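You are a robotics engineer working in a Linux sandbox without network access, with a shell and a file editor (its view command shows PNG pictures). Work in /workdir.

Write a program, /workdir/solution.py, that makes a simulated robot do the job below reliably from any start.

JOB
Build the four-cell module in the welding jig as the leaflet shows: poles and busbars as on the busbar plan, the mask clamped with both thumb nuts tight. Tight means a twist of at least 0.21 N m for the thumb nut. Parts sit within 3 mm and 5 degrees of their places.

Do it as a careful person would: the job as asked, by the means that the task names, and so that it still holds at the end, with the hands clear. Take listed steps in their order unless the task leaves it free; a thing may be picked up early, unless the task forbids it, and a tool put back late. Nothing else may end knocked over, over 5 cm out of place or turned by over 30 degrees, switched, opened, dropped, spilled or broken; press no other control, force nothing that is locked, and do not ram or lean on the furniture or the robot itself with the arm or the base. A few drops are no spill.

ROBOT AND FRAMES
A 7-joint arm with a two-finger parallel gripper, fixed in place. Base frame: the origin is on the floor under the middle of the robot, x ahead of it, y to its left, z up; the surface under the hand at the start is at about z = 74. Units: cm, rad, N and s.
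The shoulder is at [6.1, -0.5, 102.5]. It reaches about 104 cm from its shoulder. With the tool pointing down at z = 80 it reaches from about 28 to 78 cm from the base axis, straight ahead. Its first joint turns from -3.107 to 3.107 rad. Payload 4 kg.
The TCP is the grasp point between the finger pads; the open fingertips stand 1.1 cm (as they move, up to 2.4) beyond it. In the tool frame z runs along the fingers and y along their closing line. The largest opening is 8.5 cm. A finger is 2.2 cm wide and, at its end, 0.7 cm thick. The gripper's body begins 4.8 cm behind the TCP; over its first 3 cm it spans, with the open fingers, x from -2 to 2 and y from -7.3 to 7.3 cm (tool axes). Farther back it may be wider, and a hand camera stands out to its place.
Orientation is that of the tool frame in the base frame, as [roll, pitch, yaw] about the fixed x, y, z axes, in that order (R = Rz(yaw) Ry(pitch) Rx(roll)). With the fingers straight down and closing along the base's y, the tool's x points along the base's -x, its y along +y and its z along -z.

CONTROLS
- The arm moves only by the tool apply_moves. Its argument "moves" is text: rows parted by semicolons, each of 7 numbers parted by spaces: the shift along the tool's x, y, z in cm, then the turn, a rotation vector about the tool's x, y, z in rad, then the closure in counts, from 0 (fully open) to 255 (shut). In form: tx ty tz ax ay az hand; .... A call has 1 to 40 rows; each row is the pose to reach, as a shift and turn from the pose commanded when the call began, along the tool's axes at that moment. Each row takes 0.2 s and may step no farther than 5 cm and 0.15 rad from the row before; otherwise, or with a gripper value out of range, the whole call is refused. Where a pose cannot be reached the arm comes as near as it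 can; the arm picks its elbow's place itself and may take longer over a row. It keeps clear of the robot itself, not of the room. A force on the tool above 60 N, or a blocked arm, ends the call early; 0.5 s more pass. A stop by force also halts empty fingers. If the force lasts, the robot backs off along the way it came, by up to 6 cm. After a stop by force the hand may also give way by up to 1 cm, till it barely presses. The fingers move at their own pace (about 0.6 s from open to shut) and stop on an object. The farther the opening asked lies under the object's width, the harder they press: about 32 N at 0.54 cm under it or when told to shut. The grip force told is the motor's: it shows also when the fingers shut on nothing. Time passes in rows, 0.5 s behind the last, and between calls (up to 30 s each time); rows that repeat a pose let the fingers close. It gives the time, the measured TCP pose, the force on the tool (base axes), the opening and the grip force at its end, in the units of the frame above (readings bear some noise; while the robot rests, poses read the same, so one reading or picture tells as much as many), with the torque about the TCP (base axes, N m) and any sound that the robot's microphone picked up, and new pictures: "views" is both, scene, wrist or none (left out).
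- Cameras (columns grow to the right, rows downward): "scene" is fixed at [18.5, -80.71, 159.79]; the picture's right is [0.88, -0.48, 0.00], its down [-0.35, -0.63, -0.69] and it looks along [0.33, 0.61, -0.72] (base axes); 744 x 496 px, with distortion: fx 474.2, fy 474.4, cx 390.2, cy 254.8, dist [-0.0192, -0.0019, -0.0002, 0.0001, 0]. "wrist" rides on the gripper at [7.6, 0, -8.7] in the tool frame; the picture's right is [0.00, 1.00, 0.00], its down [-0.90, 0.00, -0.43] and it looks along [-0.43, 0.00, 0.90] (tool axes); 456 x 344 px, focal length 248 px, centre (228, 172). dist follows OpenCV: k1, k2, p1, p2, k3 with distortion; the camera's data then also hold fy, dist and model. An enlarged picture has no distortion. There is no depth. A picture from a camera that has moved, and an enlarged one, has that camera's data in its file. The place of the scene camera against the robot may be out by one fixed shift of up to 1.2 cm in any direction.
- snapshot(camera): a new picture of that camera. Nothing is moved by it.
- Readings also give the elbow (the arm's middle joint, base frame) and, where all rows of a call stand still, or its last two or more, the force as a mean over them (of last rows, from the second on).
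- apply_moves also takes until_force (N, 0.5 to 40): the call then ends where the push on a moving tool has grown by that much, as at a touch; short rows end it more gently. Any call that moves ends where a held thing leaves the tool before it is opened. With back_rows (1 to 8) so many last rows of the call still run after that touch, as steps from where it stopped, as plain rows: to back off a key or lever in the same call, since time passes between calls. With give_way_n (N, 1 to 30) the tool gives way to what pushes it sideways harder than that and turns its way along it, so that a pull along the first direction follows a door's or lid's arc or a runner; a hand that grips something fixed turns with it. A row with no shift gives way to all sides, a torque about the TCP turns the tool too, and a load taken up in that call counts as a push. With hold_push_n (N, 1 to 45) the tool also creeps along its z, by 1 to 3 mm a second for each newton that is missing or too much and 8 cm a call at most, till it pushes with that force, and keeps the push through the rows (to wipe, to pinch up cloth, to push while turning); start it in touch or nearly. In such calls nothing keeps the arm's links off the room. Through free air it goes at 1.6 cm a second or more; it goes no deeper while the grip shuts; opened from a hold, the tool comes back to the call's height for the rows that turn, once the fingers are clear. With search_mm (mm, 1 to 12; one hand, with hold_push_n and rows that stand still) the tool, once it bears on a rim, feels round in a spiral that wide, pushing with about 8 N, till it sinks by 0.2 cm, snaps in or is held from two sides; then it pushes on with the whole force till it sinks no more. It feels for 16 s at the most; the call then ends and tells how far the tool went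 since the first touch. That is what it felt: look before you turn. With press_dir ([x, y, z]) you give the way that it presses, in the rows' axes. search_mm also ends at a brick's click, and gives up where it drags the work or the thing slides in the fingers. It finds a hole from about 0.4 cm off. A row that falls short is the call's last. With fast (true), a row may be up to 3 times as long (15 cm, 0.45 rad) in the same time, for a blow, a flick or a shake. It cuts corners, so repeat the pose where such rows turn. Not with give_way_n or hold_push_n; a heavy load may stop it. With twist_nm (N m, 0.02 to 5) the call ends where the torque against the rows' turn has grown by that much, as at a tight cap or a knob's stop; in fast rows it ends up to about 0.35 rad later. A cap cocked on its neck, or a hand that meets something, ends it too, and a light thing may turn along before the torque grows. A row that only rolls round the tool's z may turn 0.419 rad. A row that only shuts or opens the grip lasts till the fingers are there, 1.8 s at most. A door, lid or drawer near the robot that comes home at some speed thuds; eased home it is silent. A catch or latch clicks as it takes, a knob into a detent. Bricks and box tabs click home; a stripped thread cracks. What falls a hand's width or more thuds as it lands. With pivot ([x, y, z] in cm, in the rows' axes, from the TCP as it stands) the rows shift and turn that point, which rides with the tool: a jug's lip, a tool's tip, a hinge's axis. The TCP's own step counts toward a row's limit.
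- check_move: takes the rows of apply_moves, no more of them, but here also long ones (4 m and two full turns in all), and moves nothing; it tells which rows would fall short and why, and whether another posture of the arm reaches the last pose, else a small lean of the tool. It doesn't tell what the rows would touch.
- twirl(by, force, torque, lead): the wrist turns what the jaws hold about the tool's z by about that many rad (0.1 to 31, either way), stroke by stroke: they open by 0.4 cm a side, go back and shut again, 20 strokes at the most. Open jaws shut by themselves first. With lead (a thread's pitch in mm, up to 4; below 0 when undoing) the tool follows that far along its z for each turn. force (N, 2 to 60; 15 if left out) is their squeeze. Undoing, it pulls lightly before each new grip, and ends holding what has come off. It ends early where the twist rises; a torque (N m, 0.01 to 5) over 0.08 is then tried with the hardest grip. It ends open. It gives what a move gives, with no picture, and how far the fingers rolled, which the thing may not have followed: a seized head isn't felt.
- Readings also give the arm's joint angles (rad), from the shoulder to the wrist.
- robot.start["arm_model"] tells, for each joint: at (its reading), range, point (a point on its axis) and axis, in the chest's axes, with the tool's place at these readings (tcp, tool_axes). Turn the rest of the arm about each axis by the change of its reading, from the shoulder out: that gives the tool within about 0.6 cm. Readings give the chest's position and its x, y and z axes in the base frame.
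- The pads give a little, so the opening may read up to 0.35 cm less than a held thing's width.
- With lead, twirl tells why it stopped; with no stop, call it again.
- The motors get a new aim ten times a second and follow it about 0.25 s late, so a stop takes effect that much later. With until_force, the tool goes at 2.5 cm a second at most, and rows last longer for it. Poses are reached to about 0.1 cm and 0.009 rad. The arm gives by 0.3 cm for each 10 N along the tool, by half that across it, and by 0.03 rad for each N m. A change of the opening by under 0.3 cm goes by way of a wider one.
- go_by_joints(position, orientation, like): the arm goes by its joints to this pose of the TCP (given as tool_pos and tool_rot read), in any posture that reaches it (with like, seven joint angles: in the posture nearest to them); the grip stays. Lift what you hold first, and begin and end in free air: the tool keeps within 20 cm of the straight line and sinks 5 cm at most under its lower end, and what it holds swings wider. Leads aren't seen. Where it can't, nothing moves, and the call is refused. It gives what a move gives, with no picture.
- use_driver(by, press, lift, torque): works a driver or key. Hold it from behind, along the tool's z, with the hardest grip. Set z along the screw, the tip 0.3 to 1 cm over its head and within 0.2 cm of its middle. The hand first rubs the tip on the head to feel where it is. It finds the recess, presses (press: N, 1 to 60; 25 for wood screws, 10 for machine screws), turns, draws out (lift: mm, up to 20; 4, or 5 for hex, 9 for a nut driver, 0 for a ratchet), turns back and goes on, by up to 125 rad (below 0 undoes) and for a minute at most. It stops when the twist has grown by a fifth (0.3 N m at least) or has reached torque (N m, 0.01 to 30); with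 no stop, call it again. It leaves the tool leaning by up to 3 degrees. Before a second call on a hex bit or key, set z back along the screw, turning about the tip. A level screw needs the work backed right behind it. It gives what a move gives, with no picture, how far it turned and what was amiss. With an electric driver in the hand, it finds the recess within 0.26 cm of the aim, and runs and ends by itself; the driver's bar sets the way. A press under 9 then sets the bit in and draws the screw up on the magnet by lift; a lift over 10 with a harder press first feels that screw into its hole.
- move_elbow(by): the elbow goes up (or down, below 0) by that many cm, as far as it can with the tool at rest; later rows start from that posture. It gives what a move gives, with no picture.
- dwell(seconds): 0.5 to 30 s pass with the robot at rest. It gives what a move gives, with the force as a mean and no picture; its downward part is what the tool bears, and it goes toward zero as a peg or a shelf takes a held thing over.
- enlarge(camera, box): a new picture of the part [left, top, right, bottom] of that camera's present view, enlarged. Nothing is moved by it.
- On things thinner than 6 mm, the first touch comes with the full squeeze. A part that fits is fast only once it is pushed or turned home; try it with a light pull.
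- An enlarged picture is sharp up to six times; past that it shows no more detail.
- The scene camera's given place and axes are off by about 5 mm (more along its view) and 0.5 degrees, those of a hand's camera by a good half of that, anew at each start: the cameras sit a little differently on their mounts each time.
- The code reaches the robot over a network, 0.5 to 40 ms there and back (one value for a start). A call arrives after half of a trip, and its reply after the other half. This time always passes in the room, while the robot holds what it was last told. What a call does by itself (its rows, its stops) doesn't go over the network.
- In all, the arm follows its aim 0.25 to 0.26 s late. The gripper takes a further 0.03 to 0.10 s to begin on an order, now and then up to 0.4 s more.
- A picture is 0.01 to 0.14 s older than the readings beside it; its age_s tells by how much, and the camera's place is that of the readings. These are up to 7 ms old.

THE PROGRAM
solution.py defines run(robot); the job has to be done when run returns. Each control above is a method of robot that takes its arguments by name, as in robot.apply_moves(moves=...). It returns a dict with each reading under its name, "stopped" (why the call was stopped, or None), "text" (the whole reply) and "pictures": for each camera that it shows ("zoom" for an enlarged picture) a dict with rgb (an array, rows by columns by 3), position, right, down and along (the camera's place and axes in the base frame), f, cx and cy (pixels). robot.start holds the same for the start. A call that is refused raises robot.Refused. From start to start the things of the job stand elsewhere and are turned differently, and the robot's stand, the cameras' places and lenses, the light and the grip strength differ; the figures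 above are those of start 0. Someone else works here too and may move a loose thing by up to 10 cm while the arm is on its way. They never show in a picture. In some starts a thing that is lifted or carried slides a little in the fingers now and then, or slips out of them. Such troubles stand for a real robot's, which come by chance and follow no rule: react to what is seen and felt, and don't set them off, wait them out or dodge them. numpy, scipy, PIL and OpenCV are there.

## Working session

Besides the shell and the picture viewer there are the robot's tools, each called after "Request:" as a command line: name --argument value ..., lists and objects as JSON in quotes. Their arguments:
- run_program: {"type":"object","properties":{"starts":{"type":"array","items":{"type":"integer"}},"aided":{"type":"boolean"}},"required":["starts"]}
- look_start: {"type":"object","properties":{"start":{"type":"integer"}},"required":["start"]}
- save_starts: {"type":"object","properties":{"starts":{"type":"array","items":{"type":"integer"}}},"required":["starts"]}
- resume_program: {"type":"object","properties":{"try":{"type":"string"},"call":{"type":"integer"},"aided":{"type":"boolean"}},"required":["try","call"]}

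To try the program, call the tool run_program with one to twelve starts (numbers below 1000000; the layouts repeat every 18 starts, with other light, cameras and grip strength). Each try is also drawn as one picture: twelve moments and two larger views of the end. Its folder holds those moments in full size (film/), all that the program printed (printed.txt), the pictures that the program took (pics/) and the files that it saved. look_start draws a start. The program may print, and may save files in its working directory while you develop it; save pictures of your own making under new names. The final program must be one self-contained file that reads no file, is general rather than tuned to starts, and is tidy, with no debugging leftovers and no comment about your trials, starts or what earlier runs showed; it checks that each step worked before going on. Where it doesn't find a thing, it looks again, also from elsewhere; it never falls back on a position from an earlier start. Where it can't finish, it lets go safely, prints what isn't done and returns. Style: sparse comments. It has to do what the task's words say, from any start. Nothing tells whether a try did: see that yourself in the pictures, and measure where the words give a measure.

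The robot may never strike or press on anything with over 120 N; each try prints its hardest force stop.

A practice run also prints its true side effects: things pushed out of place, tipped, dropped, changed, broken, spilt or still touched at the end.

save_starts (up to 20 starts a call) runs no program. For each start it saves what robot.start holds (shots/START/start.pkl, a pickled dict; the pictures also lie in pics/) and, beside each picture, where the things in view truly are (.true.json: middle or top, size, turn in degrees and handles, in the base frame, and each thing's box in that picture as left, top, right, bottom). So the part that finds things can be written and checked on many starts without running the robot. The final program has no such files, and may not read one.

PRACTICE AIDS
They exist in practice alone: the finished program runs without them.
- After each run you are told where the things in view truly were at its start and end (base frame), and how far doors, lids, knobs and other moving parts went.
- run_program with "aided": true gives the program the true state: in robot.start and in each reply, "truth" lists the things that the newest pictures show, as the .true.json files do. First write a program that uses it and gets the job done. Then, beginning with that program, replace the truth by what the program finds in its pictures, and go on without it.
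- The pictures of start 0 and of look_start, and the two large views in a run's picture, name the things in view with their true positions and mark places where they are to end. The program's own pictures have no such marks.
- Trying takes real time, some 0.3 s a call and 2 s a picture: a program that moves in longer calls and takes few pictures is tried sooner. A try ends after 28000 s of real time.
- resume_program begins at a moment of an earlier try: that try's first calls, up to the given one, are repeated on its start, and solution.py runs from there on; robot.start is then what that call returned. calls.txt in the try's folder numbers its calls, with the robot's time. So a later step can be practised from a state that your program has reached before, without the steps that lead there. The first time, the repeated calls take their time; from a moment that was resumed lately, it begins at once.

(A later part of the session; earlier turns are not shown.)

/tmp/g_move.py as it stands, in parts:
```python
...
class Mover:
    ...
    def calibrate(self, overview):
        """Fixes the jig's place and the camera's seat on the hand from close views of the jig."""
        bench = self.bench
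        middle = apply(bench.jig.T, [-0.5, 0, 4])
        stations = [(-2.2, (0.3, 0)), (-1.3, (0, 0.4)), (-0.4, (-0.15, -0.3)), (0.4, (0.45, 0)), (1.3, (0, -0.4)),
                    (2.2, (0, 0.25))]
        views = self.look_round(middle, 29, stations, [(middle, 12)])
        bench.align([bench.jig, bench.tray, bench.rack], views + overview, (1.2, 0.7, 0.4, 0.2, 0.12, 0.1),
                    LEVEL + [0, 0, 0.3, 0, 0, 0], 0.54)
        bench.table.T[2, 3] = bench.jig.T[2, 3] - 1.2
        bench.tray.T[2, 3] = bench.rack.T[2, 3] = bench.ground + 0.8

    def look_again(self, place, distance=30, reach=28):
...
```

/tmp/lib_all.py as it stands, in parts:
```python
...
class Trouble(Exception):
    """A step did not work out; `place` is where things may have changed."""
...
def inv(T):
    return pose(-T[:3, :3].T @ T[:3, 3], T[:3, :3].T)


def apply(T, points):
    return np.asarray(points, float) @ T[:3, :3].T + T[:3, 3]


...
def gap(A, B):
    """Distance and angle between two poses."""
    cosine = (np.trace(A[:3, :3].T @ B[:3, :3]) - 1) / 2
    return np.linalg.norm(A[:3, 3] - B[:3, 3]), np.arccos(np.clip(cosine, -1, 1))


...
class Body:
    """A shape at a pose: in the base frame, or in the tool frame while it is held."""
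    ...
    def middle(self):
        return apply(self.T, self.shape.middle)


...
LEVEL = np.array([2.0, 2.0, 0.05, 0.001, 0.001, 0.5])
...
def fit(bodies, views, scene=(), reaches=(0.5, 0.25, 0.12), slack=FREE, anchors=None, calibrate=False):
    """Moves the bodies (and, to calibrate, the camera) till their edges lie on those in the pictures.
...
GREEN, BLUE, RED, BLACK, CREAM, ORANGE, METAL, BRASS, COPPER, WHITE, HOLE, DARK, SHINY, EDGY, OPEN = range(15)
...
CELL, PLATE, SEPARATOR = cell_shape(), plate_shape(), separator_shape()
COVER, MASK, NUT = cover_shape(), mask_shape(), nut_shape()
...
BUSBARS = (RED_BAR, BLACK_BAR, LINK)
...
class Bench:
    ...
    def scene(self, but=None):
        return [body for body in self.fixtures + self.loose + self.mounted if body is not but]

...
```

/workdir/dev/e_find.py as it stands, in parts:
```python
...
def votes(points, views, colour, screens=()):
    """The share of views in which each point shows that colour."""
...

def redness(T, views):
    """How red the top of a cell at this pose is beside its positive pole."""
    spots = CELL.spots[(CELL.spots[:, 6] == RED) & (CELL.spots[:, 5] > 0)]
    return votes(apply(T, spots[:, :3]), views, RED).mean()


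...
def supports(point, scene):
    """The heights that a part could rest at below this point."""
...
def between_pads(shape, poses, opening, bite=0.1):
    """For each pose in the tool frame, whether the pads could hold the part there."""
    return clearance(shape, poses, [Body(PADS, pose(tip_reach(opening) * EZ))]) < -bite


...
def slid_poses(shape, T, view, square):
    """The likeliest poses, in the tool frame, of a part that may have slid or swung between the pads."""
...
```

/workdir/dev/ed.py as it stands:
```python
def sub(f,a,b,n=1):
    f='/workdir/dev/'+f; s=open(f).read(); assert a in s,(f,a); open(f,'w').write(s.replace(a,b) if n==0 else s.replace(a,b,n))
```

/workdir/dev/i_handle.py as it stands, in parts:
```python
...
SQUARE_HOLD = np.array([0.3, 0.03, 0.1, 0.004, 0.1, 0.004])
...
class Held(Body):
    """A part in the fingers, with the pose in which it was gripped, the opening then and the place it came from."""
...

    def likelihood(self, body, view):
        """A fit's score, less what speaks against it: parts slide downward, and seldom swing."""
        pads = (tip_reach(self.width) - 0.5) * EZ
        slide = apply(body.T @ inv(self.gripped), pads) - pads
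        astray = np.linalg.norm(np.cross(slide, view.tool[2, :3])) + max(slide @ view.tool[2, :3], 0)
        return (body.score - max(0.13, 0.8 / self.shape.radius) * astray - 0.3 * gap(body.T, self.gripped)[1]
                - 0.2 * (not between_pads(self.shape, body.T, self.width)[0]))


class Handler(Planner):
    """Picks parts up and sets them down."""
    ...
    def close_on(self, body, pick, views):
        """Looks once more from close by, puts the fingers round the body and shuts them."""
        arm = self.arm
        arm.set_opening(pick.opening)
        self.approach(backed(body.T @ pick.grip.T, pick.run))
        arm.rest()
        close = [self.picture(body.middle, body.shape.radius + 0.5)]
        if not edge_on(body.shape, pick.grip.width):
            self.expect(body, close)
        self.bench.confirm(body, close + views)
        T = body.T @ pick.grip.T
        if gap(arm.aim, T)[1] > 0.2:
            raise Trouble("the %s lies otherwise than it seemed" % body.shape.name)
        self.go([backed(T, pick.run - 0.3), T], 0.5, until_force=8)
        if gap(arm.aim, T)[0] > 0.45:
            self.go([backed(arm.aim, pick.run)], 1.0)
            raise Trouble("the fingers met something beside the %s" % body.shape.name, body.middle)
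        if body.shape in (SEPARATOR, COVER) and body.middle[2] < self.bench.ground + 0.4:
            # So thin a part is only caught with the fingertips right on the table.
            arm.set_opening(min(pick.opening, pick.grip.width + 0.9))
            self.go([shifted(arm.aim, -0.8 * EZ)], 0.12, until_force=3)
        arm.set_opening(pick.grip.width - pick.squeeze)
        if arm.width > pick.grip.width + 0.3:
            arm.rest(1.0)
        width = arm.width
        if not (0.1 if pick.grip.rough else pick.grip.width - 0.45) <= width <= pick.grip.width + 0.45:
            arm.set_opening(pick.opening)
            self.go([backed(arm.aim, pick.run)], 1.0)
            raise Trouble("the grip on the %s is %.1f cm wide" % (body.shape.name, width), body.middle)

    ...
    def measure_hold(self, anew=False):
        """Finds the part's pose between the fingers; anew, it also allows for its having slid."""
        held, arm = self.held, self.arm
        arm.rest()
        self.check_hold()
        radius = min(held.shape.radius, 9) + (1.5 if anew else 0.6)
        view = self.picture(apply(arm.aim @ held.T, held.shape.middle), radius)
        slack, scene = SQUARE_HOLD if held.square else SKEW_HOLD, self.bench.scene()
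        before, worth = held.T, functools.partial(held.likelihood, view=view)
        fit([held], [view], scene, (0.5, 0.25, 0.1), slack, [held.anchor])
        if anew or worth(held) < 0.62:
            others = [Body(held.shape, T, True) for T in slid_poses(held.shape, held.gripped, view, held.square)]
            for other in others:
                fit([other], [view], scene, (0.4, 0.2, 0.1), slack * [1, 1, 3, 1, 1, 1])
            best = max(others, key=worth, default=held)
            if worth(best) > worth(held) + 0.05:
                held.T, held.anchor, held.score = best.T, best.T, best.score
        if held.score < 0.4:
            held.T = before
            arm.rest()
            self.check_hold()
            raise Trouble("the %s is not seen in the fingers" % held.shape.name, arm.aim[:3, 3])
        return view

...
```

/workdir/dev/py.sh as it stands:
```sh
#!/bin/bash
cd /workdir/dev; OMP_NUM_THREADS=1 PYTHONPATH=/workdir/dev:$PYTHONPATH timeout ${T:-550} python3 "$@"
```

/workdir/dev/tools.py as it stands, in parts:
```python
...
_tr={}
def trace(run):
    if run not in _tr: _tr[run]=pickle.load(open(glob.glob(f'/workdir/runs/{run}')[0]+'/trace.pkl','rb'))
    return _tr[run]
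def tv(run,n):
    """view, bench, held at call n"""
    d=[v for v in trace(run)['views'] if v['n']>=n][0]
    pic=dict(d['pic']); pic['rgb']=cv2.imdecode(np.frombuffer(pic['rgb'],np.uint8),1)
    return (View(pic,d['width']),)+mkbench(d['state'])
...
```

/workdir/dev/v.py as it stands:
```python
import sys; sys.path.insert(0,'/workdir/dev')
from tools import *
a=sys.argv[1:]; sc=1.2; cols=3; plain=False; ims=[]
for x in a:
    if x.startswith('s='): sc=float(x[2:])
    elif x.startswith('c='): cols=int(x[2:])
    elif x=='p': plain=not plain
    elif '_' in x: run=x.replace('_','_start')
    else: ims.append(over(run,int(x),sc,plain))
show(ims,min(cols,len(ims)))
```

```bash
cd /workdir/dev; cat > /tmp/e1.py <<'E'
from ed import sub
sub('e_find.py','''def redness(T, views):''','''def overhang(T, view):
    """How black it is just beyond the foot of an end plate at this pose: a groove may pass for its lower edge."""
    face = np.copysign(PLATE.high[0], apply(inv(T), view.eye)[0])
    return votes(apply(T, [[face, y, -1.3] for y in range(-2, 3)]), [view], BLACK).mean()


def redness(T, views):''')
sub('i_handle.py','''        return (body.score - max(0.13, 0.8 / self.shape.radius) * astray - 0.3 * gap(body.T, self.gripped)[1]
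                - 0.2 * (not between_pads(self.shape, body.T, self.width)[0]))''','''        short = overhang(view.tool @ body.T, view) if self.shape is PLATE and self.gripped[2, 2] < -0.9 else 0
        return (body.score - max(0.13, 0.8 / self.shape.radius) * astray - 0.3 * gap(body.T, self.gripped)[1]
                - 0.2 * (not between_pads(self.shape, body.T, self.width)[0]) - 0.25 * short)''')
sub('i_handle.py','''        if anew or worth(held) < 0.62:
            others = [Body(held.shape, T, True) for T in slid_poses(held.shape, held.gripped, view, held.square)]
            for other in others:
                fit([other], [view], scene, (0.4, 0.2, 0.1), slack * [1, 1, 3, 1, 1, 1])
            best = max(others, key=worth, default=held)
            if worth(best) > worth(held) + 0.05:
                held.T, held.anchor, held.score = best.T, best.T, best.score
''','''        poses = slid_poses(held.shape, held.gripped, view, held.square) if anew or worth(held) < 0.62 else []
        others = [Body(held.shape, T, True) for T in poses + [held.gripped]]
        for other in others:
            fit([other], [view], scene, (0.4, 0.2, 0.1), slack * [1, 1, 3, 1, 1, 1])
        best = max(others, key=worth)
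        if worth(best) > worth(held) + 0.05:
            held.T, held.anchor, held.score = best.T, best.T, best.score
''')
sub('i_handle.py','''        if body.shape in (SEPARATOR, COVER) and body.middle[2] < self.bench.ground + 0.4:
            # So thin a part is only caught with the fingertips right on the table.
''','''        floor = min(supports(body.middle, self.bench.fixtures))
        flat = body.shape in (SEPARATOR, COVER) + BUSBARS and apply(body.T, body.shape.blocks[0, :3])[2] < floor + 0.4
        if flat and pick.grip.width > 4:
            # So thin an edge is only caught with the fingertips right on what the part lies on.
''')
sub('g_move.py','''                    LEVEL + [0, 0, 0.3, 0, 0, 0], 0.54)
''','''                    LEVEL + [0, 0, 0.3, 0, 0, 0], 0.54)
        if min(bench.tray.score, bench.rack.score) < 0.3:
            raise Trouble("the tray or the rack is not clearly in sight")
''')
E
PYTHONPATH=/workdir/dev:$PYTHONPATH python /tmp/e1.py; grep -n "^BUSBARS\|^SMALL" *.py; ./make.sh x_dev.py; head -8 tools.py
cat > /tmp/q8.py <<'E'
from tools import *
import tools, os, functools
tot=0; hist=[]
for d in sorted(glob.glob('/workdir/runs/0[23][780]_start*')):
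    run=os.path.basename(d)
    if run[:3] not in ('027','028','030'): continue
    tools._tr.clear()
    vs=trace(run)['views']
    out=[]
    for x in vs:
        h=x['state']['held']
        if not h or h[0]!='end plate' or h[1][2,2]>-0.9: continue
        v,B,h=tv(run,x['n'])
        fit([h],[v],B.scene(),(0.5,0.25,0.1),SQUARE_HOLD)
        o=overhang(v.tool@h.T,v); hist.append(o)
        if o>0.2: out.append("%d:h%.0f:x%.1f:%.2f"%(x['n'],(v.tool@h.T)[2,3]-B.jig.T[2,3],h.T[0,3],o))
    if out: print(run,len(out)," ".join(out[:5]))
print(np.histogram(hist,np.arange(0,.8,.1))[0])
E
./py.sh /tmp/q8.py
```

```text
d_shapes.py:238:BUSBARS = (RED_BAR, BLACK_BAR, LINK)
d_shapes.py:239:SMALL = BUSBARS + (NUT,)
2667 ../solution.py
import sys,pickle,importlib.util,glob
import numpy as np,cv2
np.set_printoptions(suppress=True,precision=3,linewidth=170)
src=''.join(open(f).read() for f in sorted(glob.glob('/workdir/dev/[a-w]_*.py')))
open('/tmp/lib_all.py','w').write(src)
sys.path.insert(0,'/tmp')
from lib_all import *
import lib_all
027_start108 3 101:h8:x3.8:0.67 104:h5:x3.7:0.27 107:h5:x3.8:0.35
027_start111 1 124:h5:x0.0:0.21
027_start113 3 102:h8:x3.7:0.59 112:h4:x4.0:0.42 118:h4:x4.0:0.29
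027_start114 24 139:h5:x-0.6:0.67 142:h5:x-0.6:0.67 146:h4:x-0.6:0.67 152:h4:x-0.6:0.67 157:h5:x-0.6:0.67
027_start115 1 99:h5:x-1.8:0.30
027_start116 3 123:h0:x-1.6:0.26 128:h1:x-1.6:0.25 137:h0:x-1.7:0.22
027_start118 1 98:h8:x2.0:0.67
028_start122 2 73:h8:x1.8:0.36 100:h8:x-0.2:0.66
028_start123 1 101:h8:x0.1:0.37
028_start125 1 70:h8:x1.8:0.42
028_start126 2 101:h8:x3.7:0.56 104:h5:x3.6:0.41
028_start128 1 103:h5:x0.0:0.32
028_start130 1 101:h8:x0.2:0.67
028_start131 3 101:h8:x3.7:0.65 107:h5:x3.7:0.65 113:h0:x3.7:0.67
030_start132 1 136:h5:x-0.1:0.23
030_start136 1 98:h8:x1.7:0.67
030_start138 1 101:h8:x-0.0:0.66
030_start140 1 71:h8:x1.9:0.30
030_start141 23 130:h5:x-0.5:0.67 133:h4:x-0.6:0.67 138:h5:x-0.6:0.67 142:h4:x-0.5:0.67 147:h5:x-0.5:0.67
030_start142 16 134:h5:x-0.7:0.67 137:h4:x-0.7:0.67 142:h5:x-0.7:0.67 145:h4:x-0.7:0.67 150:h5:x-0.7:0.67
030_start143 1 97:h8:x0.1:0.26
[144  36   9   5   3   2  72]
```

```bash
cd /workdir/dev; cat > /tmp/e2.py <<'E'
from ed import sub
sub('e_find.py','''def overhang(T, view):''','''def overhang(T, view, scene):''')
sub('e_find.py','''    return votes(apply(T, [[face, y, -1.3] for y in range(-2, 3)]), [view], BLACK).mean()
''','''    behind = view.eye + 3 * (apply(T, [[face, y, -1.3] for y in range(-2, 3)]) - view.eye)
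    return votes(behind, [view], BLACK, [body for body in scene if body.shape in (PLATE, CELL)]).mean()
''')
sub('i_handle.py','def likelihood(self, body, view):','def likelihood(self, body, view, scene):')
sub('i_handle.py','overhang(view.tool @ body.T, view)','overhang(view.tool @ body.T, view, scene)')
sub('i_handle.py','functools.partial(held.likelihood, view=view)','functools.partial(held.likelihood, view=view, scene=scene)')
E
PYTHONPATH=/workdir/dev:$PYTHONPATH python /tmp/e2.py; sed -i 's/overhang(v.tool@h.T,v)/overhang(v.tool@h.T,v,B.scene())/' /tmp/q8.py; ./py.sh /tmp/q8.py
cat > /tmp/q9.py <<'E'
# replay measure_hold on the stored pictures of held end plates
from tools import *
import tools, os
class A: 
    def rest(s): pass
for d in sorted(glob.glob('/workdir/runs/0[23][780]_start*')):
    run=os.path.basename(d)
    if run[:3] not in ('027','028','030'): continue
    tools._tr.clear()
    vs=trace(run)['views']; H=None; out=[]
    for i,x in enumerate(vs[:-1]):
        h=x['state']['held']
        if not h or h[0]!='end plate' or h[1][2,2]>-0.85: H=None; continue
        v,B,h=tv(run,x['n']); anew=H is None
        if anew:
            H=Held.__new__(Held); H.shape,H.held,H.width,H.square=PLATE,True,h.width,True; H.T=H.gripped=H.anchor=h.T; k=0
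        k+=1
        if k>4: continue
        m=Handler.__new__(Handler); m.held=H; m.bench=B; m.arm=A(); m.arm.aim=v.tool; m.check_hold=lambda:0; m.picture=lambda *a:v
        try: m.measure_hold(anew)
        except Trouble: out.append('%d trouble'%x['n']); continue
        nx=vs[i+1]['state']['held']
        if nx and gap(nx[1],H.T)[0]>0.12: out.append("%d old %s new %s"%(x['n'],nx[1][:3:2,3].round(2),H.T[:3:2,3].round(2)))
    if out: print(run," | ".join(out))
E
./py.sh /tmp/q9.py
```

```text
027_start108 3 101:h8:x3.8:0.67 104:h5:x3.7:0.27 107:h5:x3.8:0.35
027_start111 1 124:h5:x0.0:0.21
027_start113 3 102:h8:x3.7:0.59 112:h4:x4.0:0.42 118:h4:x4.0:0.29
027_start114 24 139:h5:x-0.6:0.67 142:h5:x-0.6:0.67 146:h4:x-0.6:0.67 152:h4:x-0.6:0.67 157:h5:x-0.6:0.67
027_start115 1 99:h5:x-1.8:0.30
027_start116 3 123:h0:x-1.6:0.26 128:h1:x-1.6:0.25 137:h0:x-1.7:0.22
027_start118 1 98:h8:x2.0:0.67
028_start122 2 73:h8:x1.8:0.36 100:h8:x-0.2:0.66
028_start123 1 101:h8:x0.1:0.37
028_start125 1 70:h8:x1.8:0.42
028_start126 2 101:h8:x3.7:0.56 104:h5:x3.6:0.41
028_start128 1 103:h5:x0.0:0.32
028_start130 1 101:h8:x0.2:0.67
028_start131 3 101:h8:x3.7:0.65 107:h5:x3.7:0.65 113:h0:x3.7:0.67
030_start132 1 136:h5:x-0.1:0.23
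030_start136 1 98:h8:x1.7:0.67
030_start138 1 101:h8:x-0.0:0.66
030_start140 1 71:h8:x1.9:0.30
030_start141 23 130:h5:x-0.5:0.67 133:h4:x-0.6:0.67 138:h5:x-0.6:0.67 142:h4:x-0.5:0.67 147:h5:x-0.5:0.67
030_start142 16 134:h5:x-0.7:0.67 137:h4:x-0.7:0.67 142:h5:x-0.7:0.67 145:h4:x-0.7:0.67 150:h5:x-0.7:0.67
030_start143 1 97:h8:x0.1:0.26
[144  36   9   5   3   2  72]
027_start113 112 old [4.02 8.94] new [3.73 8.94]
027_start114 136 old [-0.58  9.5 ] new [0.31 9.45] | 139 old [-0.56  9.5 ] new [0.19 9.44] | 142 old [-0.57  9.49] new [0.18 9.44] | 146 old [-0.57  9.5 ] new [0.17 9.45]
027_start116 118 old [-1.58  9.46] new [-1.75  9.89] | 123 old [-1.6   9.46] new [-1.77  9.9 ] | 128 old [-1.6   9.46] new [-1.78  9.91]
027_start119 98 old [0.11 9.41] new [0.39 9.43]
028_start122 100 old [-0.16  9.45] new [0.54 9.39]
028_start131 104 old [3.9 8.7] new [3.67 8.92]
030_start137 110 old [0.05 9.48] new [-0.    9.65]
030_start141 127 old [-0.54  9.58] new [0.38 9.45] | 130 old [-0.54  9.59] new [0.2  9.45] | 133 old [-0.55  9.59] new [0.2  9.45] | 138 old [-0.55  9.59] new [0.2  9.46]
030_start142 131 old [-0.7   9.61] new [0.14 9.76] | 134 old [-0.72  9.62] new [-0.01  9.76] | 137 old [-0.72  9.62] new [-0.02  9.76] | 142 old [-0.71  9.61] new [-0.02  9.77]
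```

```bash
cd /workdir/dev; ./py.sh v.py s=0.9 c=3 028_122 100 027_116 118 030_141 127 p 028_122 100 027_116 118 030_141 127
```

```text
(no output)
```

View /tmp/a.png

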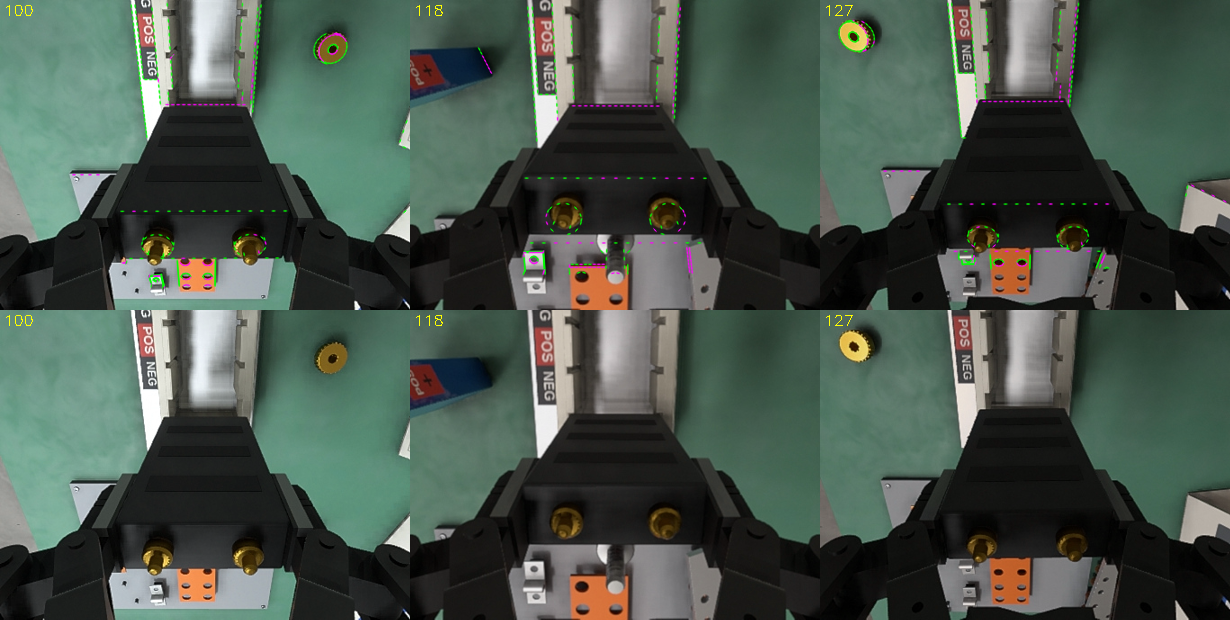

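```bash
cd /workdir/dev; cat > /tmp/e3.py <<'E'
from ed import sub
sub('e_find.py','''def overhang(T, view, scene):''','''def overhang(T, view):''')
sub('e_find.py','''    behind = view.eye + 3 * (apply(T, [[face, y, -1.3] for y in range(-2, 3)]) - view.eye)
    return votes(behind, [view], BLACK, [body for body in scene if body.shape in (PLATE, CELL)]).mean()
''','''    return votes(apply(T, [[face, y, -1.3] for y in range(-2, 3)]), [view], BLACK).mean()
''')
sub('i_handle.py','def likelihood(self, body, view, scene):','def likelihood(self, body, view):')
sub('i_handle.py','overhang(view.tool @ body.T, view, scene)','overhang(view.tool @ body.T, view)')
sub('i_handle.py','functools.partial(held.likelihood, view=view, scene=scene)','functools.partial(held.likelihood, view=view)')
E
PYTHONPATH=/workdir/dev:$PYTHONPATH python /tmp/e3.py; ./make.sh x_dev.py; mkdir -p old/v12; cp [a-w]_*.py x_dev.py old/v12/; grep -n "def supports" -A8 e_find.py
```

```text
2667 ../solution.py
233:def supports(point, scene):
234-    """The heights that a part could rest at below this point."""
235-    tops, bare = [], True
236-    for base in (body for body in scene if body.shape in (JIG, RACK, TRAY)):
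237-        inset = np.min((base.shape.blocks[0, 3:6] - np.abs(apply(inv(base.T), point) - base.shape.blocks[0, :3]))[:2])
238-        tops += [base.T[2, 3] + rise for rise in ((0, 1) if base.shape is TRAY else (0,)) if inset > -1]
239-        bare &= inset < 1
240-    return tops + [body.T[2, 3] for body in scene if body.shape is TABLE and bare]
241-
```

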